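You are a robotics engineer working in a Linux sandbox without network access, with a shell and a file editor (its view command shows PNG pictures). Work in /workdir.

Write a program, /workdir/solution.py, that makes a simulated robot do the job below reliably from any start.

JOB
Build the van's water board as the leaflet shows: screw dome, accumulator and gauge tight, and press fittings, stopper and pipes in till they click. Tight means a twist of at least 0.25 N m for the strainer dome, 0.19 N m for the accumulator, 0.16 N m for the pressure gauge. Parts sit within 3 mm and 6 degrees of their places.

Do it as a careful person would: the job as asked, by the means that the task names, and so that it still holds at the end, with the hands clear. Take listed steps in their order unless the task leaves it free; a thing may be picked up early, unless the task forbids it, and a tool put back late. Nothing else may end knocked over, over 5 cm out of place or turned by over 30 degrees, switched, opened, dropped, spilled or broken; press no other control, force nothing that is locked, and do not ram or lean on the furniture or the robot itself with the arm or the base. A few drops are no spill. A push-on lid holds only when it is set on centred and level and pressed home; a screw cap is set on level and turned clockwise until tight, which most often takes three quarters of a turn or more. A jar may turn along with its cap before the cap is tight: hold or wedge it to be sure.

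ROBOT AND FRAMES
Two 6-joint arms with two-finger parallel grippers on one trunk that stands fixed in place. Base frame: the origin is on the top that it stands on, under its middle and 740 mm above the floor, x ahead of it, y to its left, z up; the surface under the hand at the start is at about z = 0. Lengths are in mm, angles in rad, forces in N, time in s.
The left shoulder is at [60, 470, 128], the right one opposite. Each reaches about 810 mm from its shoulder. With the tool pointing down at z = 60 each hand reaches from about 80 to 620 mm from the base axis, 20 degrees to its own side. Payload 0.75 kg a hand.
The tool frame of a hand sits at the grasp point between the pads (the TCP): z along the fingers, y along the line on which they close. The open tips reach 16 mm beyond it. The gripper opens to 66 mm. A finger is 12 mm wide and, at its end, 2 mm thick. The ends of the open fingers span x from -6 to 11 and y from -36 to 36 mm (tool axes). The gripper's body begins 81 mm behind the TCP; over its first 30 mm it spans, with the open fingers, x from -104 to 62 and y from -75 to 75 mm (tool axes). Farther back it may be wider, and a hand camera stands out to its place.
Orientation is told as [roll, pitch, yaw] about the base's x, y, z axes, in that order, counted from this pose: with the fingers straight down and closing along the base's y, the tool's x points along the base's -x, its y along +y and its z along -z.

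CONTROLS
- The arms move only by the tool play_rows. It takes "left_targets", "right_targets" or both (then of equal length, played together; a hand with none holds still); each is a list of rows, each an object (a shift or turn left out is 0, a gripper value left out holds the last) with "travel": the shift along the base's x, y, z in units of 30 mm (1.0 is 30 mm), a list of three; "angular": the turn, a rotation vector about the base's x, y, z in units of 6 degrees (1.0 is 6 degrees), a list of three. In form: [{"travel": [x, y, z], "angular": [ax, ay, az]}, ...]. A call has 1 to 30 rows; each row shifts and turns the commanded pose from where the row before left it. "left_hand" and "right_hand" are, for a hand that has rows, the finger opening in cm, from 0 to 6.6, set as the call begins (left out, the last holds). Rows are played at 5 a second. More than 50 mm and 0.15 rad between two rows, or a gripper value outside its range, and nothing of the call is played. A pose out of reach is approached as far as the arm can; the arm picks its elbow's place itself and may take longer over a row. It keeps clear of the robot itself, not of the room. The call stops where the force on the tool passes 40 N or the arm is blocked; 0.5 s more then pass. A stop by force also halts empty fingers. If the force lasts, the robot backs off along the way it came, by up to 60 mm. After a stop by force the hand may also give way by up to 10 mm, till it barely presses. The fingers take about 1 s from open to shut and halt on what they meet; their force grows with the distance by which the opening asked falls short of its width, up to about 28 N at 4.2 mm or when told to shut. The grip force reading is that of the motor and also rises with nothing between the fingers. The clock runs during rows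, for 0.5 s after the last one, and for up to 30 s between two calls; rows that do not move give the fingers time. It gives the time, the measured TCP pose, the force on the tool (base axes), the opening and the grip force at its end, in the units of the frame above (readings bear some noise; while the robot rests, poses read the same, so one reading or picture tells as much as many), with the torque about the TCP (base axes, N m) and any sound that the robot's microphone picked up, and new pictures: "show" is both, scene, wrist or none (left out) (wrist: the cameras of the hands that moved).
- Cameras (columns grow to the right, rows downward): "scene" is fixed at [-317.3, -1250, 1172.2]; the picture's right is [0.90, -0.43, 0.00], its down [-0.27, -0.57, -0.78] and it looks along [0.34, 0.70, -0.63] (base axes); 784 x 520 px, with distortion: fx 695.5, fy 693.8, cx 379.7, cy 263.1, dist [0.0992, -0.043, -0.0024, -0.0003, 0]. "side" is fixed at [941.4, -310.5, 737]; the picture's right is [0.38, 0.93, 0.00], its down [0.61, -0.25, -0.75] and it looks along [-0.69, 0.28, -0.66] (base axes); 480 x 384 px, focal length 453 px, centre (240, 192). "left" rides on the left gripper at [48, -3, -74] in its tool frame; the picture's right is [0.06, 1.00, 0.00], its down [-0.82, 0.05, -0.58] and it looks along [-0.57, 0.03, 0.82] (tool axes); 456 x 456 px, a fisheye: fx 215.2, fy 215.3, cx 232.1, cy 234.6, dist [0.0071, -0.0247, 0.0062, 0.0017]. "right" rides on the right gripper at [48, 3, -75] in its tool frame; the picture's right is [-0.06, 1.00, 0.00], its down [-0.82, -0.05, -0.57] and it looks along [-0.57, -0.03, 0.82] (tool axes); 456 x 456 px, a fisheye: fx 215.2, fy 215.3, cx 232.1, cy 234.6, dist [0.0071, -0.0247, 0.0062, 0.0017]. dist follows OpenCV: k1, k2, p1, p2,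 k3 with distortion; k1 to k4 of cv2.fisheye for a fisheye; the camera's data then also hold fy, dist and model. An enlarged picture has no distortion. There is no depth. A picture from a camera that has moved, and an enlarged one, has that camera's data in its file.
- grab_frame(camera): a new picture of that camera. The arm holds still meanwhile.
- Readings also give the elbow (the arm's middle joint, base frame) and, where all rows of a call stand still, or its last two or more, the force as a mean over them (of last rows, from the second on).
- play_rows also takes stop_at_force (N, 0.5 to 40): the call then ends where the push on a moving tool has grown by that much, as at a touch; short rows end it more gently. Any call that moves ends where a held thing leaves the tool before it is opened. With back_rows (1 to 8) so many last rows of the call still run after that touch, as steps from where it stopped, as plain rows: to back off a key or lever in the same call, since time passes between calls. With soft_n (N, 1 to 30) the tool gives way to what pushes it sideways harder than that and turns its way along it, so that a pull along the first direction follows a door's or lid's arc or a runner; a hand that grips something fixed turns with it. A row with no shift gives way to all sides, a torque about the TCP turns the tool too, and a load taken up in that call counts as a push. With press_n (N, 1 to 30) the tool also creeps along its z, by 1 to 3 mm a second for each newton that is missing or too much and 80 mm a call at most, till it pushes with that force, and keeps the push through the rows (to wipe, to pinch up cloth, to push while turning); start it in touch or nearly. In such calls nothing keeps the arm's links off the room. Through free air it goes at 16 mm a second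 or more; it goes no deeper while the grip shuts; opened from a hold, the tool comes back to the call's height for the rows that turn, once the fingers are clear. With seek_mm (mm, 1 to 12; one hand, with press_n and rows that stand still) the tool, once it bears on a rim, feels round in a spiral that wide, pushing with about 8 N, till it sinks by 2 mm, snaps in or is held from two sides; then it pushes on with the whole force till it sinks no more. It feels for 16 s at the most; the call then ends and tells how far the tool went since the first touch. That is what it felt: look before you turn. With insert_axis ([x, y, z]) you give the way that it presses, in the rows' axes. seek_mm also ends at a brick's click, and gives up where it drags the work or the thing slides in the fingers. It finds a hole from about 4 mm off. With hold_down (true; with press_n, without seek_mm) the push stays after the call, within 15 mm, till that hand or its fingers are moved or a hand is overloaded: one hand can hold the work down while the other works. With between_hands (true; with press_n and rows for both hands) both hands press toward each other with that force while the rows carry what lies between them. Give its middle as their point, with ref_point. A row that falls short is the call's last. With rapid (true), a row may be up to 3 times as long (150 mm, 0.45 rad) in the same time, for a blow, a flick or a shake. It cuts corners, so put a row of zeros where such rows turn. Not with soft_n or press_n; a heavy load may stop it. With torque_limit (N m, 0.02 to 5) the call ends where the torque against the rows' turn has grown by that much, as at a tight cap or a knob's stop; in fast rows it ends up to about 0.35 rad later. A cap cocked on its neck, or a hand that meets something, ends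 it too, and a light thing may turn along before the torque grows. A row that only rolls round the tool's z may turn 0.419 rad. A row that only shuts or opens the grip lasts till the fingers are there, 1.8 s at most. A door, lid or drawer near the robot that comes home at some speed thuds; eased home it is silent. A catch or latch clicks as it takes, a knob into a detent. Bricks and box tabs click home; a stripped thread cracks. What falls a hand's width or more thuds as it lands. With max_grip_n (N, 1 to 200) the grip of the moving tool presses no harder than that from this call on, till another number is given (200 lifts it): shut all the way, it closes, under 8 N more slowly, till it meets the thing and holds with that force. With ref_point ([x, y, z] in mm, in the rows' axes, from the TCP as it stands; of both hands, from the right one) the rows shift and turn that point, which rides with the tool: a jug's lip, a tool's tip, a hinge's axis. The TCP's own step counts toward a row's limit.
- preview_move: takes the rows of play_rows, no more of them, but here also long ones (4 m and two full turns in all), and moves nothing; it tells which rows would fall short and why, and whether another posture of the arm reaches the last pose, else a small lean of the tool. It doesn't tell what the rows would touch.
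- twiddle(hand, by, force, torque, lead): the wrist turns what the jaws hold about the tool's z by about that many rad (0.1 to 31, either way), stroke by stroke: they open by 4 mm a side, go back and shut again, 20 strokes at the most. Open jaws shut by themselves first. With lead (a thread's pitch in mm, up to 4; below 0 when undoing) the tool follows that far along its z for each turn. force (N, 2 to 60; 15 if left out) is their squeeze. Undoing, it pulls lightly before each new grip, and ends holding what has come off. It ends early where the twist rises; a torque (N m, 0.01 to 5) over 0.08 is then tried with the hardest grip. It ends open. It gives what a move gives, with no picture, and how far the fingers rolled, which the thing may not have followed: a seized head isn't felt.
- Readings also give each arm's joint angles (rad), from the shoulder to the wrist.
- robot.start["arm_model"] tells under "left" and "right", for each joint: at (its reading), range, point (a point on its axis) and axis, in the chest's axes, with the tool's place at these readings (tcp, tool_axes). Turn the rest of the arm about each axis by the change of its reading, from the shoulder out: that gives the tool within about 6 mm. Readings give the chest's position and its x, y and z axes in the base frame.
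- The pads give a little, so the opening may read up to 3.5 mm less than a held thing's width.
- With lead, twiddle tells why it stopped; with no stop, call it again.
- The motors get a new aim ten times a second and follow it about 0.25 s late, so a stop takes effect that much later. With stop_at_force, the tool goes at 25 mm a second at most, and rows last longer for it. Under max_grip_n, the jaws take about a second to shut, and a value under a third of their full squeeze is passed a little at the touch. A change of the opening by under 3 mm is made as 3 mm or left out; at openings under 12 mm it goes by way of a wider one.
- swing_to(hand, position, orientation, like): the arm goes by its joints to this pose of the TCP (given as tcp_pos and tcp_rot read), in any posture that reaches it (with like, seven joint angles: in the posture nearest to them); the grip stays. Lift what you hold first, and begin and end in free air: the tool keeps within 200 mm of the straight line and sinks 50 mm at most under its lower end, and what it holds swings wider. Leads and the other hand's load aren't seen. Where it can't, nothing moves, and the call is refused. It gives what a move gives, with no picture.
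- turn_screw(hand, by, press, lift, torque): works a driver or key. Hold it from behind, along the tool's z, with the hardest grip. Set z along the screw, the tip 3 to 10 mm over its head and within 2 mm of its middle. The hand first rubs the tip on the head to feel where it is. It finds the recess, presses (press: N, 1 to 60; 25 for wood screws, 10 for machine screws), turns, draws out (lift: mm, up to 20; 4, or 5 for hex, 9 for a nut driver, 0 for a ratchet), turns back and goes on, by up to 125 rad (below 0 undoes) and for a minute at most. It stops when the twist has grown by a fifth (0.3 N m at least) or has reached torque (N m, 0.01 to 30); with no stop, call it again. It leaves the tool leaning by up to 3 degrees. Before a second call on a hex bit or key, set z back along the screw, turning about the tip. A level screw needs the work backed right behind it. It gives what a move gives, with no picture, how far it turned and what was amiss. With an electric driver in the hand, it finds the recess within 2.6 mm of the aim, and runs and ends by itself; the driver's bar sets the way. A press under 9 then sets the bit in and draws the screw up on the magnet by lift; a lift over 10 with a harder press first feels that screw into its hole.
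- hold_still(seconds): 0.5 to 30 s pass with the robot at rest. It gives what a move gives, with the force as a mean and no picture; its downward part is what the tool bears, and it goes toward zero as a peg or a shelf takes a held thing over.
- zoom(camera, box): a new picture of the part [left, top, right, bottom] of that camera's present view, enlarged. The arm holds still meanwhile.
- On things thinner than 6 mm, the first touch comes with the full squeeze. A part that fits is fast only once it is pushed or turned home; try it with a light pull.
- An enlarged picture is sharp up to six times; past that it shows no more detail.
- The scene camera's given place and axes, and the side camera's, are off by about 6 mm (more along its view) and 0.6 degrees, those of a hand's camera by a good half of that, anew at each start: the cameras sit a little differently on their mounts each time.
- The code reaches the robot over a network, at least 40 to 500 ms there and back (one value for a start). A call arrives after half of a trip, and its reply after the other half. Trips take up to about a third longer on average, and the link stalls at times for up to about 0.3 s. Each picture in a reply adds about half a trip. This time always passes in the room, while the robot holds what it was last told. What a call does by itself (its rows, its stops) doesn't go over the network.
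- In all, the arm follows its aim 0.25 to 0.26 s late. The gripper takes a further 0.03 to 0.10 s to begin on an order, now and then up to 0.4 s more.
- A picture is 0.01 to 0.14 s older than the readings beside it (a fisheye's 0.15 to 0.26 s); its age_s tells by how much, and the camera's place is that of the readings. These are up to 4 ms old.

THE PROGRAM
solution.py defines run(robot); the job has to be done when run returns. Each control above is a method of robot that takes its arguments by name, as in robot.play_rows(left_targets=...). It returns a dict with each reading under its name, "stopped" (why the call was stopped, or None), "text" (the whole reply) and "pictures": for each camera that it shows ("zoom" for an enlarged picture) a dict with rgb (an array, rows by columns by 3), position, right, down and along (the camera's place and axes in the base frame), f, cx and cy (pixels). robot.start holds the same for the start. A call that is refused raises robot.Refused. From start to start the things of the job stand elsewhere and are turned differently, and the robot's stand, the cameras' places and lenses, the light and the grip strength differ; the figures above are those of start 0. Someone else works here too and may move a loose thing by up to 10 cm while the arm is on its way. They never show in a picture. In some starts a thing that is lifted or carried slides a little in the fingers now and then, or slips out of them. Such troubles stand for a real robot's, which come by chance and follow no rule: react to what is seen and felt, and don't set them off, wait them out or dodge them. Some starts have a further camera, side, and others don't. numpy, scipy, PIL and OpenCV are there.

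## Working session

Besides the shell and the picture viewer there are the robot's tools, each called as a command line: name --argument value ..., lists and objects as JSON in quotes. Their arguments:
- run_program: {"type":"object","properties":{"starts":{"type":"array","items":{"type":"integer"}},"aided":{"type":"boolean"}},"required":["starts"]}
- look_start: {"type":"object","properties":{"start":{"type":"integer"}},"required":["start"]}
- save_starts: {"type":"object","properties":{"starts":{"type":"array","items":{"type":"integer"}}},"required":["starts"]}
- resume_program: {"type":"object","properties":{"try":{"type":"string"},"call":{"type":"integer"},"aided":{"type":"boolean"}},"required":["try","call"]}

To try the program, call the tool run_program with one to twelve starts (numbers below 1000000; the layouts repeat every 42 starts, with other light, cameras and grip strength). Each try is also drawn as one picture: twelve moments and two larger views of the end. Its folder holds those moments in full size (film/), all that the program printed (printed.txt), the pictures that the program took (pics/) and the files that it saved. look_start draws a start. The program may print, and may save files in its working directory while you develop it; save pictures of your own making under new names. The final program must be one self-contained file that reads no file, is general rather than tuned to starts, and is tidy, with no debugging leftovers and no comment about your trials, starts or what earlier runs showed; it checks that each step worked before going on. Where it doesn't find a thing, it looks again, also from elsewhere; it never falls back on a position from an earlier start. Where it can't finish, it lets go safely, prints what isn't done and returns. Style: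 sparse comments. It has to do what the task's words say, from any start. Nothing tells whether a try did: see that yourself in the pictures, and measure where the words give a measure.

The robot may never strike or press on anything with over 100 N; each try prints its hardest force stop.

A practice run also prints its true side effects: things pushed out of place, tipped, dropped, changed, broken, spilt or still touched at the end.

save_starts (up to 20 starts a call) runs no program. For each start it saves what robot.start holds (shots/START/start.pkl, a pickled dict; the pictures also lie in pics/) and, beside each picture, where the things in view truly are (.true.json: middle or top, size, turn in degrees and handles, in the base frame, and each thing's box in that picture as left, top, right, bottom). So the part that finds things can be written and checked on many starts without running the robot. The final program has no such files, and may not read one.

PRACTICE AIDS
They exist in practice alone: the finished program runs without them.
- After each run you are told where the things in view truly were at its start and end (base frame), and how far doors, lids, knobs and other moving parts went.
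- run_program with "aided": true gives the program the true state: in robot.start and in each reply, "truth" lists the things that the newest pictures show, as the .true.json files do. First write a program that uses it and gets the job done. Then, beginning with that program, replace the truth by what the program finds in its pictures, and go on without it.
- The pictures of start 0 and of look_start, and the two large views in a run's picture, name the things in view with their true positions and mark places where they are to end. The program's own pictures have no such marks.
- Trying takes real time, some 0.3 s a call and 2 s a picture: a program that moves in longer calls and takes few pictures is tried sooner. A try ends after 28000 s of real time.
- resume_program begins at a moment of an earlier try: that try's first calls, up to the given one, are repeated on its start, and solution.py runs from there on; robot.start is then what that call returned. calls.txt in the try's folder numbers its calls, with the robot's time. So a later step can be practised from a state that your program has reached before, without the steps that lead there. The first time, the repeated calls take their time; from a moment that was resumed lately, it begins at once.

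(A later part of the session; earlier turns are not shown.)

run_program --starts '[2,8,19,39,1,4,7,13,17,22,28,31]' --aided true

```text
start 2: the program ran to its end; ended at 1818 s after 914 calls; force stops 0; side effects: none; picture: runs/022_start2/film.png
truly, at the start (base frame, mm): dome seal middle [325.0, 230.0, 19.0], turned -90.0 degrees; strainer screen middle [264.0, 388.0, 31.0], turned 53.0 degrees; strainer dome middle [386.0, 419.0, 32.0], turned 130.0 degrees; accumulator middle [246.0, 243.0, 36.0], turned 66.0 degrees; pressure gauge middle [455.0, 290.0, 32.0], turned 142.0 degrees; check fitting middle [300.0, -241.0, 21.0], turned 160.0 degrees; pipe tail middle [380.0, -320.0, 49.0], turned -90.0 degrees; check fitting middle [440.0, -393.0, 21.0], turned 113.0 degrees; pipe tail middle [380.0, -390.0, 49.0], turned -90.0 degrees; check fitting middle [342.0, -343.0, 21.0], turned -41.0 degrees; pipe tail middle [380.0, -250.0, 49.0], turned -90.0 degrees; port stopper middle [205.0, -170.0, 20.0], turned 39.0 degrees; manifold plate middle [340.0, -20.0, 36.0], turned -90.0 degrees; water kit board middle [330.0, -20.0, 15.0], turned -90.0 degrees; water board leaflet middle [605.0, -24.0, 133.0], turned -92.0 degrees
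truly, at the end (base frame, mm): dome seal middle [382.0, 88.0, 51.0], turned -11.0 degrees; strainer screen middle [381.0, 88.0, 73.0], turned -48.0 degrees; strainer dome middle [382.0, 88.0, 78.0], turned -43.0 degrees; accumulator middle [382.0, -20.0, 107.0], turned -173.0 degrees; pressure gauge middle [381.0, -125.0, 66.0], turned 107.0 degrees; check fitting middle [294.0, 88.0, 67.0], turned -154.0 degrees; pipe tail middle [294.0, 88.0, 119.0], turned -161.0 degrees; check fitting middle [294.0, 16.0, 67.0], turned -180.0 degrees; pipe tail middle [294.0, 16.0, 119.0], turned 65.0 degrees; check fitting middle [294.0, -56.0, 67.0], turned -160.0 degrees; pipe tail middle [294.0, -56.0, 119.0], turned 168.0 degrees; port stopper middle [293.0, -128.0, 55.0], turned -63.0 degrees; orange t-shirt middle [398.0, -757.0, 32.0], its own corners (two of the hem, then the upper outer ends) [[337.0, -761.0, 2.0], [390.0, -755.0, 1.0], [431.0, -858.0, 1.0], [347.0, -682.0, 1.0]], the middle of its top edge [481.0, -766.0, 3.0], 18% lying open
truly, parts that move: label printer cover turns from 0 (shut) to 110 (open) degrees: -0 at the start, -0 to -0 on the way, -0 at the end
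red fitting: it slipped out of the fingers
The water board is built.

start 8: the program ran to its end; ended at 1635 s after 933 calls; force stops 0; side effects: none; picture: runs/022_start8/film.png
truly, at the start (base frame, mm): dome seal middle [348.0, 229.0, 36.0], turned -87.0 degrees; strainer screen middle [245.0, 195.0, 31.0], turned -170.0 degrees; strainer dome middle [419.0, 407.0, 34.0], turned 152.0 degrees; accumulator middle [597.0, 254.0, 27.0], turned 174.0 degrees; pressure gauge middle [365.0, 230.0, 28.0], turned 1.0 degrees; check fitting middle [138.0, -168.0, 12.0], turned 1.0 degrees; pipe tail middle [380.0, -320.0, 49.0], turned -90.0 degrees; check fitting middle [211.0, -299.0, 21.0], turned 46.0 degrees; pipe tail middle [380.0, -390.0, 49.0], turned -90.0 degrees; check fitting middle [440.0, -339.0, 21.0], turned 1.0 degrees; pipe tail middle [380.0, -250.0, 49.0], turned -90.0 degrees; port stopper middle [171.0, -49.0, 11.0], turned 164.0 degrees; manifold plate middle [340.0, -20.0, 36.0], turned -90.0 degrees; water kit board middle [330.0, -20.0, 15.0], turned -90.0 degrees; water board leaflet middle [591.0, -41.0, 133.0], turned -90.0 degrees
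truly, at the end (base frame, mm): dome seal middle [383.0, 87.0, 51.0], turned 113.0 degrees; strainer screen middle [383.0, 88.0, 73.0], turned -171.0 degrees; strainer dome middle [383.0, 88.0, 78.0], turned 84.0 degrees; accumulator middle [382.0, -20.0, 107.0], turned -128.0 degrees; pressure gauge middle [382.0, -125.0, 66.0], turned 161.0 degrees; check fitting middle [295.0, 88.0, 67.0], turned 87.0 degrees; pipe tail middle [295.0, 88.0, 119.0], turned -150.0 degrees; check fitting middle [294.0, 16.0, 67.0], turned -149.0 degrees; pipe tail middle [294.0, 16.0, 119.0], turned -150.0 degrees; check fitting middle [294.0, -56.0, 67.0], turned -164.0 degrees; pipe tail middle [294.0, -56.0, 119.0], turned -138.0 degrees; port stopper middle [294.0, -128.0, 55.0], turned -91.0 degrees; orange t-shirt middle [398.0, -757.0, 32.0], its own corners (two of the hem, then the upper outer ends) [[337.0, -761.0, 2.0], [390.0, -755.0, 1.0], [431.0, -858.0, 1.0], [347.0, -682.0, 1.0]], the middle of its top edge [481.0, -766.0, 3.0], 18% lying open
screen: it is not where it was
accumulator: it is not where it was
blue fitting: the arm fell short
The water board is built.

start 19: the program ran to its end; ended at 1455 s after 805 calls; force stops 0; side effects: none; picture: runs/022_start19/film.png
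truly, at the start (base frame, mm): dome seal middle [325.0, 230.0, 19.0], turned -90.0 degrees; strainer screen middle [218.0, -50.0, 31.0], turned 84.0 degrees; strainer dome middle [236.0, 286.0, 34.0], turned -91.0 degrees; accumulator middle [599.0, 390.0, 27.0], turned -166.0 degrees; pressure gauge middle [220.0, 371.0, 32.0], turned -130.0 degrees; check fitting middle [480.0, -268.0, 17.0], turned 36.0 degrees; pipe tail middle [380.0, -320.0, 49.0], turned -90.0 degrees; check fitting middle [130.0, -310.0, 12.0], turned 4.0 degrees; pipe tail middle [380.0, -390.0, 49.0], turned -90.0 degrees; check fitting middle [447.0, -435.0, 21.0], turned 162.0 degrees; pipe tail middle [380.0, -250.0, 49.0], turned -90.0 degrees; port stopper middle [339.0, -301.0, 20.0], turned -145.0 degrees; manifold plate middle [340.0, -20.0, 36.0], turned -90.0 degrees; water kit board middle [330.0, -20.0, 15.0], turned -90.0 degrees; water board leaflet middle [588.0, -13.0, 133.0], turned -89.0 degrees
truly, at the end (base frame, mm): dome seal middle [382.0, 87.0, 51.0], turned -14.0 degrees; strainer screen middle [382.0, 87.0, 73.0], turned -63.0 degrees; strainer dome middle [382.0, 87.0, 78.0], turned -75.0 degrees; accumulator middle [381.0, -21.0, 107.0], turned 82.0 degrees; pressure gauge middle [381.0, -126.0, 66.0], turned 147.0 degrees; check fitting middle [294.0, 87.0, 67.0], turned -152.0 degrees; pipe tail middle [294.0, 87.0, 119.0], turned 41.0 degrees; check fitting middle [294.0, 15.0, 67.0], turned -43.0 degrees; pipe tail middle [294.0, 15.0, 119.0], turned 67.0 degrees; check fitting middle [293.0, -57.0, 67.0], turned 169.0 degrees; pipe tail middle [293.0, -57.0, 119.0], turned -101.0 degrees; port stopper middle [293.0, -129.0, 55.0], turned -105.0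 degrees; orange t-shirt middle [398.0, -757.0, 32.0], its own corners (two of the hem, then the upper outer ends) [[337.0, -761.0, 2.0], [390.0, -755.0, 1.0], [431.0, -858.0, 1.0], [347.0, -682.0, 1.0]], the middle of its top edge [481.0, -766.0, 3.0], 18% lying open
truly, parts that move: label printer cover turns from 0 (shut) to 110 (open) degrees: -0 at the start, -0 to -0 on the way, -0 at the end
dome: it is not where it was
dome: no clear way for the left arm
The water board is built.

start 39: the program ran to its end; ended at 1566 s after 865 calls; force stops 0; side effects: none; picture: runs/022_start39/film.png
truly, at the start (base frame, mm): dome seal middle [325.0, 230.0, 19.0], turned -90.0 degrees; strainer screen middle [260.0, 191.0, 31.0], turned -147.0 degrees; strainer dome middle [343.0, 402.0, 34.0], turned -163.0 degrees; accumulator middle [252.0, 422.0, 34.0], turned 34.0 degrees; pressure gauge middle [497.0, 340.0, 16.0], turned 98.0 degrees; check fitting middle [495.0, -277.0, 13.0], turned -129.0 degrees; pipe tail middle [380.0, -320.0, 49.0], turned -90.0 degrees; check fitting middle [449.0, -496.0, 12.0], turned 139.0 degrees; pipe tail middle [380.0, -390.0, 49.0], turned -90.0 degrees; check fitting middle [359.0, -426.0, 21.0], turned 72.0 degrees; pipe tail middle [380.0, -250.0, 49.0], turned -90.0 degrees; port stopper middle [496.0, -407.0, 18.0], turned 20.0 degrees; manifold plate middle [340.0, -20.0, 36.0], turned -90.0 degrees; water kit board middle [330.0, -20.0, 15.0], turned -90.0 degrees; water board leaflet middle [597.0, -22.0, 133.0], turned -90.0 degrees
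truly, at the end (base frame, mm): dome seal middle [381.0, 88.0, 51.0], turned -6.0 degrees; strainer screen middle [381.0, 88.0, 73.0], turned -142.0 degrees; strainer dome middle [382.0, 87.0, 78.0], turned 103.0 degrees; accumulator middle [381.0, -21.0, 107.0], turned 174.0 degrees; pressure gauge middle [381.0, -126.0, 66.0], turned 28.0 degrees; check fitting middle [294.0, 88.0, 67.0], turned -27.0 degrees; pipe tail middle [294.0, 88.0, 119.0], turned -153.0 degrees; check fitting middle [293.0, 16.0, 67.0], turned 92.0 degrees; pipe tail middle [293.0, 16.0, 119.0], turned -149.0 degrees; check fitting middle [293.0, -56.0, 67.0], turned 165.0 degrees; pipe tail middle [293.0, -56.0, 119.0], turned -179.0 degrees; port stopper middle [293.0, -128.0, 55.0], turned 162.0 degrees; orange t-shirt middle [398.0, -757.0, 32.0], its own corners (two of the hem, then the upper outer ends) [[337.0, -761.0, 2.0], [390.0, -755.0, 1.0], [431.0, -858.0, 1.0], [347.0, -682.0, 1.0]], the middle of its top edge [481.0, -766.0, 3.0], 18% lying open
seal: it is not to be seen
The water board is built.

start 1: the program ran to its end; ended at 1660 s after 889 calls; force stops 1, the hardest at 40 N; side effects: none; picture: runs/022_start1/film.png
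truly, at the start (base frame, mm): dome seal middle [325.0, 230.0, 19.0], turned -90.0 degrees; strainer screen middle [370.0, 396.0, 31.0], turned 47.0 degrees; strainer dome middle [233.0, 340.0, 34.0], turned 141.0 degrees; accumulator middle [506.0, 236.0, 27.0], turned -29.0 degrees; pressure gauge middle [465.0, 365.0, 32.0], turned -46.0 degrees; check fitting middle [388.0, -441.0, 21.0], turned 29.0 degrees; pipe tail middle [380.0, -320.0, 49.0], turned -90.0 degrees; check fitting middle [326.0, -395.0, 21.0], turned 71.0 degrees; pipe tail middle [380.0, -390.0, 49.0], turned -90.0 degrees; check fitting middle [343.0, -349.0, 21.0], turned 36.0 degrees; pipe tail middle [380.0, -250.0, 49.0], turned -90.0 degrees; port stopper middle [207.0, -130.0, 20.0], turned 128.0 degrees; manifold plate middle [340.0, -20.0, 36.0], turned -90.0 degrees; water kit board middle [330.0, -20.0, 15.0], turned -90.0 degrees; water board leaflet middle [605.0, -21.0, 133.0], turned -90.0 degrees
truly, at the end (base frame, mm): dome seal middle [381.0, 87.0, 51.0], turned -12.0 degrees; strainer screen middle [381.0, 86.0, 73.0], turned -54.0 degrees; strainer dome middle [381.0, 87.0, 78.0], turned -54.0 degrees; accumulator middle [381.0, -21.0, 107.0], turned 60.0 degrees; pressure gauge middle [381.0, -126.0, 66.0], turned 50.0 degrees; check fitting middle [293.0, 87.0, 67.0], turned 167.0 degrees; pipe tail middle [293.0, 87.0, 119.0], turned -144.0 degrees; check fitting middle [293.0, 15.0, 67.0], turned 158.0 degrees; pipe tail middle [293.0, 15.0, 119.0], turned -146.0 degrees; check fitting middle [293.0, -57.0, 67.0], turned -134.0 degrees; pipe tail middle [293.0, -57.0, 119.0], turned -176.0 degrees; port stopper middle [293.0, -129.0, 55.0], turned -85.0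 degrees; orange t-shirt middle [398.0, -757.0, 32.0], its own corners (two of the hem, then the upper outer ends) [[337.0, -761.0, 2.0], [390.0, -755.0, 1.0], [431.0, -858.0, 1.0], [347.0, -682.0, 1.0]], the middle of its top edge [481.0, -766.0, 3.0], 18% lying open
truly, parts that move: label printer cover turns from 0 (shut) to 110 (open) degrees: -0 at the start, -0 to -0 on the way, -0 at the end
stopper: stopped in row 2 (right hand): the force on the tool passed i
The water board is built.

start 4: the program ran to its end; ended at 2119 s after 1084 calls; force stops 0; side effects: none; picture: runs/022_start4/film.png
truly, at the start (base frame, mm): dome seal middle [325.0, 230.0, 19.0], turned -90.0 degrees; strainer screen middle [217.0, 201.0, 31.0], turned -56.0 degrees; strainer dome middle [230.0, 335.0, 34.0], turned 104.0 degrees; accumulator middle [410.0, 230.0, 81.0], turned -90.0 degrees; pressure gauge middle [306.0, 353.0, 32.0], turned 135.0 degrees; check fitting middle [398.0, -464.0, 14.0], turned -18.0 degrees; pipe tail middle [380.0, -320.0, 49.0], turned -90.0 degrees; check fitting middle [422.0, -385.0, 21.0], turned -33.0 degrees; pipe tail middle [380.0, -390.0, 49.0], turned -90.0 degrees; check fitting middle [309.0, -307.0, 21.0], turned -28.0 degrees; pipe tail middle [380.0, -250.0, 49.0], turned -90.0 degrees; port stopper middle [291.0, -224.0, 20.0], turned 180.0 degrees; manifold plate middle [340.0, -20.0, 36.0], turned -90.0 degrees; water kit board middle [330.0, -20.0, 15.0], turned -90.0 degrees; water board leaflet middle [607.0, 38.0, 133.0], turned -89.0 degrees
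truly, at the end (base frame, mm): dome seal middle [381.0, 89.0, 51.0], turned 167.0 degrees; strainer screen middle [380.0, 89.0, 73.0], turned 155.0 degrees; strainer dome middle [381.0, 88.0, 78.0], turned -44.0 degrees; accumulator middle [381.0, -20.0, 107.0], turned -14.0 degrees; pressure gauge middle [381.0, -125.0, 66.0], turned -120.0 degrees; check fitting middle [293.0, 88.0, 67.0], turned 180.0 degrees; pipe tail middle [293.0, 88.0, 119.0], turned -132.0 degrees; check fitting middle [293.0, 16.0, 67.0], turned -137.0 degrees; pipe tail middle [293.0, 16.0, 119.0], turned -163.0 degrees; check fitting middle [293.0, -56.0, 67.0], turned 157.0 degrees; pipe tail middle [293.0, -56.0, 119.0], turned -17.0 degrees; port stopper middle [293.0, -128.0, 55.0], turned -46.0 degrees; orange t-shirt middle [398.0, -757.0, 32.0], its own corners (two of the hem, then the upper outer ends) [[337.0, -761.0, 2.0], [390.0, -755.0, 1.0], [431.0, -858.0, 1.0], [347.0, -682.0, 1.0]], the middle of its top edge [481.0, -766.0, 3.0], 18% lying open
truly, parts that move: label printer cover turns from 0 (shut) to 110 (open) degrees: -0 at the start, -0 to -0 on the way, -0 at the end; label printer power button slides from 0 (shut) to 4 (open) mm: -0 at the start, -0 to -0 on the way, -0 at the end
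seal: the fingers do not get round it
seal: the fingers missed it
seal: the fingers missed it
The water board is built.

start 7: the program ran to its end; ended at 2102 s after 1129 calls; force stops 2, the hardest at 53 N; side effects: none; picture: runs/022_start7/film.png
truly, at the start (base frame, mm): dome seal middle [325.0, 230.0, 19.0], turned -90.0 degrees; strainer screen middle [367.0, 397.0, 31.0], turned -41.0 degrees; strainer dome middle [293.0, 373.0, 34.0], turned -42.0 degrees; accumulator middle [557.0, 302.0, 27.0], turned 134.0 degrees; pressure gauge middle [191.0, 316.0, 32.0], turned 22.0 degrees; check fitting middle [431.0, -286.0, 21.0], turned 98.0 degrees; pipe tail middle [380.0, -320.0, 49.0], turned -90.0 degrees; check fitting middle [225.0, -150.0, 21.0], turned 0.0 degrees; pipe tail middle [380.0, -390.0, 49.0], turned -90.0 degrees; check fitting middle [341.0, -439.0, 21.0], turned 149.0 degrees; pipe tail middle [380.0, -250.0, 49.0], turned -90.0 degrees; port stopper middle [345.0, -336.0, 20.0], turned 175.0 degrees; manifold plate middle [340.0, -20.0, 36.0], turned -90.0 degrees; water kit board middle [330.0, -20.0, 15.0], turned -90.0 degrees; water board leaflet middle [601.0, -31.0, 133.0], turned -92.0 degrees
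truly, at the end (base frame, mm): dome seal middle [388.0, 99.0, 51.0], turned 156.0 degrees; strainer screen middle [388.0, 99.0, 73.0], turned -123.0 degrees; strainer dome middle [388.0, 99.0, 78.0], turned -20.0 degrees; accumulator middle [388.0, -9.0, 107.0], turned 52.0 degrees; pressure gauge middle [388.0, -114.0, 66.0], turned -39.0 degrees; check fitting middle [300.0, 99.0, 67.0], turned -150.0 degrees; pipe tail middle [300.0, 99.0, 119.0], turned 56.0 degrees; check fitting middle [300.0, 27.0, 67.0], turned 177.0 degrees; pipe tail middle [300.0, 27.0, 119.0], turned -131.0 degrees; check fitting middle [300.0, -45.0, 67.0], turned -165.0 degrees; pipe tail middle [363.0, -47.0, 44.0], turned 47.0 degrees; port stopper middle [300.0, -117.0, 55.0], turned -75.0 degrees; manifold plate middle [346.0, -9.0, 36.0], turned -90.0 degrees; water kit board middle [335.0, -10.0, 15.0], turned -90.0 degrees; water board leaflet middle [601.0, -31.0, 133.0], turned -92.0 degrees
truly, parts that move: label printer cover turns from 0 (shut) to 110 (open) degrees: -0 at the start, -0 to -0 on the way, -0 at the end
dome: it is not where it was
red pipe: it does not go in
red pipe: no grasp has room
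red pipe: no grasp has room
red pipe: no grasp has room
red pipe: no grasp has room
red pipe: it is not to be seen
red pipe: it is not to be seen
ABORT

start 13: the program ran to its end; ended at 1561 s after 873 calls; force stops 0; side effects: none; picture: runs/022_start13/film.png
truly, at the start (base frame, mm): dome seal middle [325.0, 230.0, 19.0], turned -90.0 degrees; strainer screen middle [168.0, 278.0, 15.0], turned -90.0 degrees; strainer dome middle [230.0, 366.0, 34.0], turned -169.0 degrees; accumulator middle [560.0, 279.0, 27.0], turned -167.0 degrees; pressure gauge middle [329.0, 450.0, 21.0], turned 179.0 degrees; check fitting middle [194.0, -299.0, 21.0], turned 7.0 degrees; pipe tail middle [380.0, -320.0, 49.0], turned -90.0 degrees; check fitting middle [486.0, -278.0, 12.0], turned 11.0 degrees; pipe tail middle [380.0, -390.0, 49.0], turned -90.0 degrees; check fitting middle [341.0, -432.0, 21.0], turned 110.0 degrees; pipe tail middle [380.0, -250.0, 49.0], turned -90.0 degrees; port stopper middle [413.0, -265.0, 20.0], turned 167.0 degrees; manifold plate middle [340.0, -20.0, 36.0], turned -90.0 degrees; water kit board middle [330.0, -20.0, 15.0], turned -90.0 degrees; water board leaflet middle [602.0, -54.0, 133.0], turned -89.0 degrees
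truly, at the end (base frame, mm): dome seal middle [381.0, 89.0, 51.0], turned 109.0 degrees; strainer screen middle [381.0, 89.0, 73.0], turned 66.0 degrees; strainer dome middle [381.0, 88.0, 78.0], turned -114.0 degrees; accumulator middle [382.0, -20.0, 107.0], turned 8.0 degrees; pressure gauge middle [382.0, -125.0, 66.0], turned 139.0 degrees; check fitting middle [293.0, 88.0, 67.0], turned -154.0 degrees; pipe tail middle [293.0, 88.0, 119.0], turned 41.0 degrees; check fitting middle [294.0, 16.0, 67.0], turned -90.0 degrees; pipe tail middle [294.0, 16.0, 119.0], turned -147.0 degrees; check fitting middle [294.0, -56.0, 67.0], turned 42.0 degrees; pipe tail middle [294.0, -56.0, 119.0], turned -77.0 degrees; port stopper middle [294.0, -128.0, 55.0], turned -136.0 degrees; orange t-shirt middle [398.0, -757.0, 32.0], its own corners (two of the hem, then the upper outer ends) [[337.0, -761.0, 2.0], [390.0, -755.0, 1.0], [431.0, -858.0, 1.0], [347.0, -682.0, 1.0]], the middle of its top edge [481.0, -766.0, 3.0], 18% lying open
truly, parts that move: label printer cover turns from 0 (shut) to 110 (open) degrees: -0 at the start, -0 to -0 on the way, -0 at the end
The water board is built.

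start 17: the program ran to its end; ended at 1596 s after 820 calls; force stops 1, the hardest at 40 N; side effects: none; picture: runs/022_start17/film.png
truly, at the start (base frame, mm): dome seal middle [325.0, 280.0, 19.0], turned -90.0 degrees; strainer screen middle [208.0, 313.0, 31.0], turned 6.0 degrees; strainer dome middle [222.0, 418.0, 34.0], turned 35.0 degrees; accumulator middle [65.0, 119.0, 28.0], turned -20.0 degrees; pressure gauge middle [360.0, 393.0, 32.0], turned 93.0 degrees; check fitting middle [204.0, -235.0, 21.0], turned 107.0 degrees; pipe tail middle [380.0, -270.0, 49.0], turned -90.0 degrees; check fitting middle [200.0, -178.0, 21.0], turned -174.0 degrees; pipe tail middle [380.0, -340.0, 49.0], turned -90.0 degrees; check fitting middle [221.0, -103.0, 21.0], turned -45.0 degrees; pipe tail middle [380.0, -200.0, 49.0], turned -90.0 degrees; port stopper middle [289.0, -407.0, 14.0], turned -53.0 degrees; manifold plate middle [340.0, 30.0, 36.0], turned -90.0 degrees; water kit board middle [330.0, 30.0, 15.0], turned -90.0 degrees; water board leaflet middle [590.0, 97.0, 133.0], turned -92.0 degrees
truly, at the end (base frame, mm): dome seal middle [382.0, 138.0, 51.0], turned -15.0 degrees; strainer screen middle [382.0, 138.0, 73.0], turned 19.0 degrees; strainer dome middle [382.0, 138.0, 78.0], turned 104.0 degrees; accumulator middle [382.0, 30.0, 107.0], turned -79.0 degrees; pressure gauge middle [381.0, -75.0, 66.0], turned 4.0 degrees; check fitting middle [294.0, 138.0, 67.0], turned -118.0 degrees; pipe tail middle [294.0, 138.0, 119.0], turned -123.0 degrees; check fitting middle [294.0, 66.0, 67.0], turned -167.0 degrees; pipe tail middle [294.0, 66.0, 119.0], turned -162.0 degrees; check fitting middle [294.0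, -6.0, 67.0], turned 143.0 degrees; pipe tail middle [294.0, -6.0, 119.0], turned 165.0 degrees; port stopper middle [293.0, -78.0, 55.0], turned 170.0 degrees; orange t-shirt middle [398.0, -707.0, 32.0], its own corners (two of the hem, then the upper outer ends) [[337.0, -711.0, 2.0], [390.0, -705.0, 1.0], [431.0, -808.0, 1.0], [347.0, -632.0, 1.0]], the middle of its top edge [481.0, -716.0, 3.0], 18% lying open
truly, parts that move: label printer cover turns from 0 (shut) to 110 (open) degrees: -0 at the start, -0 to -0 on the way, -0 at the end
accumulator: it is not where it was
red pipe: stopped in row 3 (right hand): the force on the tool passed 
The water board is built.

start 22: the program ran to its end; ended at 1562 s after 835 calls; force stops 0; side effects: none; picture: runs/022_start22/film.png
truly, at the start (base frame, mm): dome seal middle [325.0, 230.0, 19.0], turned -90.0 degrees; strainer screen middle [206.0, -41.0, 31.0], turned -95.0 degrees; strainer dome middle [224.0, 234.0, 34.0], turned 133.0 degrees; accumulator middle [81.0, 249.0, 27.0], turned 40.0 degrees; pressure gauge middle [315.0, 189.0, 32.0], turned 124.0 degrees; check fitting middle [317.0, -370.0, 21.0], turned -13.0 degrees; pipe tail middle [380.0, -320.0, 49.0], turned -90.0 degrees; check fitting middle [207.0, -125.0, 21.0], turned 22.0 degrees; pipe tail middle [380.0, -390.0, 49.0], turned -90.0 degrees; check fitting middle [374.0, -440.0, 21.0], turned 21.0 degrees; pipe tail middle [380.0, -250.0, 49.0], turned -90.0 degrees; port stopper middle [242.0, -213.0, 20.0], turned -20.0 degrees; manifold plate middle [340.0, -20.0, 36.0], turned -90.0 degrees; water kit board middle [330.0, -20.0, 15.0], turned -90.0 degrees; water board leaflet middle [595.0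, -51.0, 133.0], turned -87.0 degrees
truly, at the end (base frame, mm): dome seal middle [382.0, 87.0, 51.0], turned -43.0 degrees; strainer screen middle [382.0, 87.0, 73.0], turned 16.0 degrees; strainer dome middle [382.0, 87.0, 78.0], turned -51.0 degrees; accumulator middle [381.0, -21.0, 107.0], turned -128.0 degrees; pressure gauge middle [381.0, -126.0, 66.0], turned 162.0 degrees; check fitting middle [294.0, 87.0, 67.0], turned 163.0 degrees; pipe tail middle [294.0, 87.0, 119.0], turned -137.0 degrees; check fitting middle [294.0, 15.0, 67.0], turned 165.0 degrees; pipe tail middle [294.0, 15.0, 119.0], turned 55.0 degrees; check fitting middle [293.0, -57.0, 67.0], turned 165.0 degrees; pipe tail middle [293.0, -57.0, 119.0], turned 153.0 degrees; port stopper middle [293.0, -129.0, 55.0], turned -77.0 degrees; orange t-shirt middle [398.0, -757.0, 32.0], its own corners (two of the hem, then the upper outer ends) [[337.0, -761.0, 2.0], [390.0, -755.0, 1.0], [431.0, -858.0, 1.0], [347.0, -682.0, 1.0]], the middle of its top edge [481.0, -766.0, 3.0], 18% lying open
The water board is built.

start 28: the program ran to its end; ended at 1931 s after 947 calls; force stops 0; side effects: none; picture: runs/022_start28/film.png
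truly, at the start (base frame, mm): dome seal middle [325.0, 230.0, 19.0], turned -90.0 degrees; strainer screen middle [414.0, 389.0, 31.0], turned -159.0 degrees; strainer dome middle [325.0, 385.0, 34.0], turned 102.0 degrees; accumulator middle [201.0, 354.0, 36.0], turned 102.0 degrees; pressure gauge middle [569.0, 255.0, 17.0], turned -42.0 degrees; check fitting middle [425.0, -413.0, 21.0], turned -18.0 degrees; pipe tail middle [380.0, -320.0, 49.0], turned -90.0 degrees; check fitting middle [217.0, -425.0, 21.0], turned 159.0 degrees; pipe tail middle [380.0, -390.0, 49.0], turned -90.0 degrees; check fitting middle [359.0, -426.0, 21.0], turned 111.0 degrees; pipe tail middle [380.0, -250.0, 49.0], turned -90.0 degrees; port stopper middle [209.0, -214.0, 20.0], turned 6.0 degrees; manifold plate middle [340.0, -20.0, 36.0], turned -90.0 degrees; water kit board middle [330.0, -20.0, 15.0], turned -90.0 degrees; water board leaflet middle [601.0, -136.0, 133.0], turned -92.0 degrees
truly, at the end (base frame, mm): dome seal middle [382.0, 87.0, 51.0], turned -19.0 degrees; strainer screen middle [382.0, 87.0, 73.0], turned -94.0 degrees; strainer dome middle [382.0, 87.0, 78.0], turned -105.0 degrees; accumulator middle [382.0, -21.0, 107.0], turned -173.0 degrees; pressure gauge middle [381.0, -126.0, 66.0], turned 89.0 degrees; check fitting middle [294.0, 88.0, 67.0], turned 149.0 degrees; pipe tail middle [294.0, 88.0, 119.0], turned 64.0 degrees; check fitting middle [294.0, 16.0, 67.0], turned -156.0 degrees; pipe tail middle [294.0, 16.0, 119.0], turned -179.0 degrees; check fitting middle [293.0, -56.0, 67.0], turned -149.0 degrees; pipe tail middle [293.0, -56.0, 119.0], turned 165.0 degrees; port stopper middle [293.0, -128.0, 55.0], turned -75.0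 degrees; orange t-shirt middle [398.0, -757.0, 32.0], its own corners (two of the hem, then the upper outer ends) [[337.0, -761.0, 2.0], [390.0, -755.0, 1.0], [431.0, -858.0, 1.0], [347.0, -682.0, 1.0]], the middle of its top edge [481.0, -766.0, 3.0], 18% lying open
truly, parts that move: label printer cover turns from 0 (shut) to 110 (open) degrees: -0 at the start, -0 to -0 on the way, -0 at the end
dome: it does not show in the hand
accumulator: the arm fell short
accumulator: the arm fell short
accumulator: no clear way for the left arm
accumulator: the arm fell short
The water board is built.

start 31: the program ran to its end; ended at 1488 s after 825 calls; force stops 0; side effects: none; picture: runs/022_start31/film.png
truly, at the start (base frame, mm): dome seal middle [325.0, 180.0, 19.0], turned -90.0 degrees; strainer screen middle [283.0, 346.0, 31.0], turned -1.0 degrees; strainer dome middle [239.0, 162.0, 34.0], turned -43.0 degrees; accumulator middle [410.0, 180.0, 81.0], turned -90.0 degrees; pressure gauge middle [411.0, 382.0, 17.0], turned -64.0 degrees; check fitting middle [417.0, -320.0, 21.0], turned 170.0 degrees; pipe tail middle [380.0, -370.0, 49.0], turned -90.0 degrees; check fitting middle [326.0, -300.0, 21.0], turned 63.0 degrees; pipe tail middle [380.0, -440.0, 49.0], turned -90.0 degrees; check fitting middle [413.0, -477.0, 21.0], turned 96.0 degrees; pipe tail middle [380.0, -300.0, 49.0], turned -90.0 degrees; port stopper middle [479.0, -300.0, 13.0], turned 37.0 degrees; manifold plate middle [340.0, -70.0, 36.0], turned -90.0 degrees; water kit board middle [330.0, -70.0, 15.0], turned -90.0 degrees; water board leaflet middle [594.0, -44.0, 133.0], turned -87.0 degrees
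truly, at the end (base frame, mm): dome seal middle [381.0, 38.0, 51.0], turned 166.0 degrees; strainer screen middle [381.0, 38.0, 73.0], turned 165.0 degrees; strainer dome middle [381.0, 38.0, 78.0], turned -11.0 degrees; accumulator middle [381.0, -70.0, 107.0], turned 175.0 degrees; pressure gauge middle [381.0, -175.0, 66.0], turned -50.0 degrees; check fitting middle [293.0, 38.0, 67.0], turned -179.0 degrees; pipe tail middle [293.0, 38.0, 119.0], turned -151.0 degrees; check fitting middle [293.0, -34.0, 67.0], turned 165.0 degrees; pipe tail middle [293.0, -34.0, 119.0], turned 139.0 degrees; check fitting middle [293.0, -106.0, 67.0], turned 150.0 degrees; pipe tail middle [293.0, -106.0, 119.0], turned -174.0 degrees; port stopper middle [293.0, -178.0, 55.0], turned -126.0 degrees; orange t-shirt middle [398.0, -807.0, 32.0], its own corners (two of the hem, then the upper outer ends) [[337.0, -811.0, 2.0], [390.0, -805.0, 1.0], [431.0, -908.0, 1.0], [347.0, -732.0, 1.0]], the middle of its top edge [481.0, -816.0, 3.0], 18% lying open
truly, parts that move: label printer cover turns from 0 (shut) to 110 (open) degrees: -0 at the start, -0 to -0 on the way, -0 at the end
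The water board is built.
```

```bash
cd /workdir; ls; wc -l src/*; cat build.sh; ls runs | tail -30
```

```text
build.sh
pics
runs
shots
solution.py
src
start0
tmp
  104 src/10_base.py
  195 src/20_shapes.py
  217 src/30_view.py
  112 src/40_world.py
  157 src/50_find.py
  321 src/60_arm.py
  233 src/70_cell.py
  161 src/75_plan.py
  324 src/80_job.py
 1824 total
#!/bin/bash
# usage: build.sh [extra files appended]
cd /workdir
cat src/[0-9]*.py "$@" > solution.py
python -m py_compile solution.py && rm -rf __pycache__
018_start12
018_start16
018_start38
019_start0
019_start38
020_start0
021_start0
021_start11
021_start12
021_start16
021_start19
021_start2
021_start29
021_start32
021_start33
021_start39
021_start5
021_start8
022_start1
022_start13
022_start17
022_start19
022_start2
022_start22
022_start28
022_start31
022_start39
022_start4
022_start7
022_start8
```

```bash
cd /workdir; cat src/80_job.py
```

```text
# ---------------------------------------------------------------- the job

class Seat(NamedTuple):
    """Where a part goes. The heights are those of its lower end: fastened, set in loosely, at the mouth, and clear."""
    place: tuple
    home: float
    loose: float
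    mouth: float
    clear: float
    grip_height: float = 0
    squeeze: float = 200
    twist: float = 0
    clicks: bool = False
    needs: str = None

    def at(self, height):
        return at([*self.place, height])


SEATS = {
    "seal": Seat(STRAINER, 49, 56, 61, 65),
    "screen": Seat(STRAINER, 51, 51, 61, 61, squeeze=14, needs="seal"),
    "dome": Seat(STRAINER, 53, 59, 61, 96, 30, squeeze=16, twist=0.25, needs="screen"),
    "accumulator": Seat(TANK_BOSS, 43, 49.5, 55, 55, 78, twist=0.19),
    "gauge": Seat(GAUGE_BOSS, 43, 48.5, 55, 55, 42, twist=0.16),
    **{f"{name} fitting": Seat(PORTS[name], 37, 38.5, 55, 55, 50, clicks=True) for name in COLOURS},
    "stopper": Seat(PORTS["spare"], 37, 39.5, 55, 55, clicks=True),
    **{f"{name} pipe": Seat(PORTS[name], 79, 80.5, 97, 97, 54, clicks=True, needs=f"{name} fitting") for name in COLOURS},
}
FINGERTIP = 16.5
WRIST_DRAG, MOST_TURN = 0.15, 32.0


def seated(part, height, within=3.0):
    """Tells whether the part stands over its seat with its lower end no higher than that."""
    upward = abs(part.axis[2]) if part.kind in REVERSIBLE else part.axis[2]
    end = part.centre - part.axis * np.sign(part.axis[2]) * part.length / 2
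    return (part.seen and upward > np.cos(0.04 * within) and norm(end[:2] - SEATS[part.name].place) < within
            and end[2] < height + within * 0.7)


def set_in(part):
    return seated(part, SEATS[part.name].loose, 9 if part.kind == "seal" else 4.5)


def plumb(T, place):
    return pose(between(T[:3, 2], -Z) @ T[:3, :3], place)


class Job(Cell):
    taken = None

    def install(self, part):
        seat = SEATS[part.name]
        pushes = 0
        for _ in range(16):
            try:
                if not part.seen:
                    self.search(part)
                if not set_in(part) or pushes == 3:
                    pushes = 0
                    self.move(part)
                elif seat.twist:
                    self.screw(part)
                elif seat.clicks:
                    self.push_home(part)
                elif not seated(part, seat.home, 2):
                    pushes += 1
                    self.push_down(part)
                if seated(part, seat.home) if part.fast else not (seat.twist or seat.clicks) and seated(part, seat.home, 2):
                    part.done = True
                    return
            except (Trouble, self.robot.Refused) as trouble:
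                print(f"{part.name}: {trouble}")
                self.let_go()

    def let_go(self):
        """Puts back what a hand holds, and draws the hands away from what is near them."""
        for arm in self.arms:
            with contextlib.suppress(Trouble, self.robot.Refused):
                if arm.held and not set_in(arm.held):
                    arm.glide(shifted(arm.T, Z * LIFT))
                    self.set_down(arm.held, self.taken)
            with contextlib.suppress(Trouble, self.robot.Refused):
                if arm.held and not set_in(arm.held):
                    arm.glide(dropped(arm.held, arm.held.T) @ inv(arm.hold), push=0)
                    arm.held.seen = False
            with contextlib.suppress(Trouble, self.robot.Refused):
                if arm.held or arm.room(arm.q[None], self.obstacles(), 12)[0] < 10:
                    self.release(arm, min(arm.width + 12, OPEN))

    def move(self, part):
        """Takes the part to its seat, or to a place from which it can be taken there."""
        seat = SEATS[part.name]
        goal = seat.at(seat.clear if part.kind == "seal" else seat.loose)
        leg = plan(part, goal, seat.clear + 22 - goal[2, 3], self.arms, self.obstacles(but=[part]))
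        if not leg:
            part.seen = False
            raise Trouble("no grasp has room")
        take, put = leg
        part.T, part.fast = take.T, False
        with take.arm.trying(take.tool):
            self.pick(part, take)
        with put.arm.trying(put.tool):
            if put.T is not goal:
                return self.set_down(part, put)
            if part.kind == "seal":
                self.hover(part, put)
                tool = self.carrying(put, goal)
                put.arm.reach(shifted(tool, Z * (seat.mouth + FINGERTIP + 2.5 - tool[2, 3])), 0.7)
            else:
                self.insert(part, put)
            self.release(put.arm, put.opening)
        self.check(part)

    def pick(self, part, take):
        arm = take.arm
        self.park(self.other(arm))
        arm.grip(take.opening)
        self.travel(arm, arm.solve(backed(take.tool, APPROACH))[0])
        if not self.track(part, [self.look(arm)], [2, 2, 0.7], [0.02, 0.02, 0.06]):
            raise Trouble("it is not where it was")
        middle = apply(take.T, part.middle)
        tool = shifted(pose(between(take.T[:3, 2], part.axis), np.zeros(3)) @ shifted(take.tool, -middle), part.centre)
        arm.reach(backed(tool, 32), 2)
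        if arm.reach(tool, 1.2, step=7) > 4:
            part.seen = False
            raise Trouble("the fingers do not get round it")
        arm.grip(0, SEATS[part.name].squeeze)
        if not -4 < arm.width - take.span < 2:
            part.seen = False
            raise Trouble("the fingers missed it")
        slip = gap(inv(arm.T) @ tool, np.eye(4)) * [1, 0, 1, 0, 1, 0]
        arm.held, arm.hold = part, nudged(np.eye(4), slip) @ inv(tool) @ part.T
        self.taken = take._replace(T=part.T)
        loose = [other for other in self.known(but=[part]) if not other.done]
        arm.glide(shifted(arm.T, LIFT * way_out(part, loose)), step=7)

    @staticmethod
    def carrying(put, T):
        """The tool's pose, turned as in the plan, that has the held part at T."""
        tools = T @ pose(spin(2, compass(720)), np.zeros(3)) @ inv(put.arm.hold)
        return tools[norm(gap(tools, put.tool)[:, 3:]).argmin()]

    @staticmethod
    def release(arm, opening):
        arm.held = None
        arm.grip(opening)
        arm.glide(backed(arm.T, APPROACH))

    def set_down(self, part, put):
        arm = put.arm
        self.travel(arm, arm.solve(self.carrying(put, shifted(put.T, Z * LIFT)))[0])
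        with contextlib.suppress(Trouble):
            self.measure(arm, [self.look(arm)])
        arm.reach(self.carrying(put, shifted(put.T, Z * 4)), 1.5)
        arm.glide(self.carrying(put, put.T), push=1)
        self.release(arm, put.opening)
        self.track(part, [self.look(arm)], [4, 4, 0.7], [0.02, 0.02, 0.1])

    def hover(self, part, put):
        """Holds the part just over its seat, measured from two sides."""
        arm, seat = put.arm, SEATS[part.name]
        self.travel(arm, arm.solve(self.carrying(put, seat.at(seat.clear + 22)))[0])
        watcher = self.other(arm)
        watcher.grip(OPEN)
        self.measure(arm, self.inspect(watcher, np.r_[seat.place, seat.clear + 8], 150, [self.look(arm)], but=[part]))
        arm.reach(self.carrying(put, seat.at(seat.clear + 6)), 2.5)
        self.measure(arm, [self.look(arm), self.look(watcher)])

    def insert(self, part, put):
        arm, seat = put.arm, SEATS[part.name]
        for _ in range(3):
            self.hover(part, put)
            if self.enter(part, put):
                break
            arm.glide(self.carrying(put, seat.at(seat.clear + 10)))
        else:
            raise Trouble("it does not go in")
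        arm.glide(self.carrying(put, seat.at(seat.loose)), step=3, push=3)
        if seat.clicks and seat.grip_height and angle(arm.T[:3, 2], -Z) < 1:
            part.fast = self.click(arm, (14, 22, 28))
        arm.press(0)

    def enter(self, part, put):
        """Lowers the part into the mouth, circling if it stands on the rim. Tells whether it went in."""
        arm, seat = put.arm, SEATS[part.name]
        inside = max(seat.mouth - 3.5, seat.loose + 2.5)
        arm.reach(self.carrying(put, seat.at(seat.mouth + 2.5)), 0.7, step=6)
        arm.glide(self.carrying(put, seat.at(inside - 2)), step=2, push=3)
        for radius in (1.2, 2.2, 3.2):
            if part.T[2, 3] > inside:
                circle = shifted(self.carrying(put, seat.at(inside)), spin(2, compass(12)) @ X * radius)
                arm.follow(arm.solve(circle)[0], step=1, push=4)
        return part.T[2, 3] < inside

    def click(self, arm, pushes):
        """Pushes ever harder until it clicks. Tells whether it did."""
        self.state["sounds"].clear()
        for push in pushes:
            arm.press(push)
            if push > 20 and re.search("snap|click", " ".join(self.state["sounds"])):
                return True
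        return False

    def check(self, part):
        """Looks from two sides at how the part stands in its seat."""
        seat = SEATS[part.name]
        middle = np.r_[seat.place, seat.home + part.length / 2]
        views = []
        for arm in sorted(self.arms, key=lambda arm: norm(arm.T[:3, 3] - middle)):
            if norm(arm.T[:3, 3] - middle) < 200:
                views.append(self.look(arm))
            else:
                views = self.inspect(arm, middle, 170, views, but=[part])
        self.track(part, views, also=[seat.at(seat.home), seat.at(seat.loose)])

    @contextlib.contextmanager
    def straddling(self, part, height, opening, across=(0, 0)):
        """Keeps a hand over the seated part, in line with it, with the TCP at that height of the part.
        across: the line on which the fingers should stand."""
        place = np.r_[SEATS[part.name].place, part.centre[2] - part.length / 2 + height]
        arm = min(self.arms, key=lambda arm: norm(arm.shoulder - place))
        lean, turn = grid((0, 0.25, 0.5), np.linspace(-np.pi / 2, np.pi / 2, 13)).T
        tools = aim(place, arm.heading(place), np.array([0 * lean, lean, lean]), turn)
        tools[2] = backed(tools[2], max(part.length - height + 32, 20))
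        q, slack = arm.solve(tools)
        obstacles = self.obstacles(but=[part])
        room = np.min([arm.body_room(way, obstacles, 8) for way in q], 0)
        best = (lean + np.abs(turn) - 12 * np.abs(tools[0, :, :2, 1] @ across) - room / 2
                + 40 * np.maximum(0.2 - slack[2], 0) + arm.risk(q[2]) / 4).argmin()
        self.park(self.other(arm))
        arm.grip(opening)
        with arm.trying(tools[2, best]):
            self.travel(arm, q[2, best])
            self.look(arm)
            arm.reach(tools[2, best], 1.5)
            if lean[best]:
                arm.glide(tools[1, best], step=7)
            arm.reach(tools[0, best], 0.7, step=7)
            yield arm
            arm.press(0)
            arm.grip(opening)
            arm.follow(q[:, best], step=10)

    def push_down(self, part):
        """Pushes the seal down the neck with both fingertips, or the screen into its recess."""
        seat = SEATS[part.name]
        height = part.length + FINGERTIP + 3 + part.radius * norm(part.axis[:2])
        across = unit(part.axis[:2] + RANDOM.normal(0, 0.03, 2))
        with self.straddling(part, height, 47.5 if part.kind == "seal" else 12, across) as arm:
            arm.glide(shifted(arm.T, Z * (seat.home + part.length + FINGERTIP - arm.T[2, 3])), step=2, push=3)
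            for push in (8, 16, 24):
                arm.press(push)
                if arm.T[2, 3] < seat.home + part.length + FINGERTIP + 0.5:
                    break
        self.check(part)

    def push_home(self, part):
        height = SEATS[part.name].grip_height
        with self.straddling(part, height or part.length + FINGERTIP + 2, 2 * part.radius + 12 if height else 0) as arm:
            arm.grip(0)
            part.fast = self.click(arm, (5, 16, 23, 28, 31))
        self.check(part)
        part.fast = part.fast or seated(part, SEATS[part.name].home - 1.5)

    def screw(self, part):
        """Runs the part down stroke by stroke with a light grip, then tightens it with a firm one."""
        def grip_at(roll, squeeze):
            arm.reach(plumb(arm.T, place), 1.5)
            arm.follow([np.r_[arm.q[:5], roll * arm.sign]])
            arm.reach(plumb(arm.T, place), 0.8)
            arm.grip(0, squeeze)
            if abs(arm.width + 1 - 2 * part.radius) > 3:
                part.seen = False
                raise Trouble("the fingers missed it")
            arm.press(3)

        seat = SEATS[part.name]
        opening = min(2 * part.radius + 13, OPEN)
        place = np.r_[seat.place, (seat.home + seat.loose) / 2 + seat.grip_height]
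        drags = [WRIST_DRAG]
        with self.straddling(part, seat.grip_height, opening) as arm:
            first, stroke = self.free_stroke(arm, part)
            for _ in range(int(MOST_TURN / stroke) + 3):
                grip_at(first, 16)
                try:
                    arm.twist(stroke, torque_limit=0.12)
                    drags.append(arm.torque)
                except Stalled:
                    arm.grip(opening)
                    grip_at(np.clip(arm.q[5] * arm.sign, first, first + stroke - 0.2), 200)
                    part.fast = arm.wind_up(1.5 * seat.twist + np.median(drags) + 0.14)
                arm.grip(opening)
                if part.fast:
                    break
        self.check(part)

    def free_stroke(self, arm, part):
        """The beginning and the length of the longest turn for which the hand has room."""
        rolls = np.arange(-2.6, 2.65, 0.1)
        postures = np.c_[np.tile(arm.solve(shifted(arm.T, -5 * Z))[0][:5], (len(rolls), 1)), rolls * arm.sign]
        room = arm.room(postures, self.obstacles(but=[part]), 2)
        now = np.abs(rolls - arm.q[5] * arm.sign).argmin()
        blocked = np.r_[-2.7, rolls[room < room[now] - 1.5], 2.7]
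        low, high = blocked[blocked < rolls[now]].max() + 0.1, blocked[blocked > rolls[now]].min() - 0.1
        stroke = np.clip(high - low, 0.5, 3.8)
        return (low + high - stroke) / 2, stroke

    def build(self):
        for arm in self.arms:
            self.look(arm, self.robot.start["pictures"][arm.name])
        for name, seat in SEATS.items():
            if not seat.needs or self.parts[seat.needs].done:
                self.install(self.parts[name])
        for arm in self.arms * 2:
            with contextlib.suppress(Trouble, self.robot.Refused):
                self.park(arm)
        undone = [name for name in SEATS if not self.parts[name].done]
        print("Not done: " + ", ".join(undone) if undone else "The water board is built.")


def run(robot):
    Job(robot).build()
```

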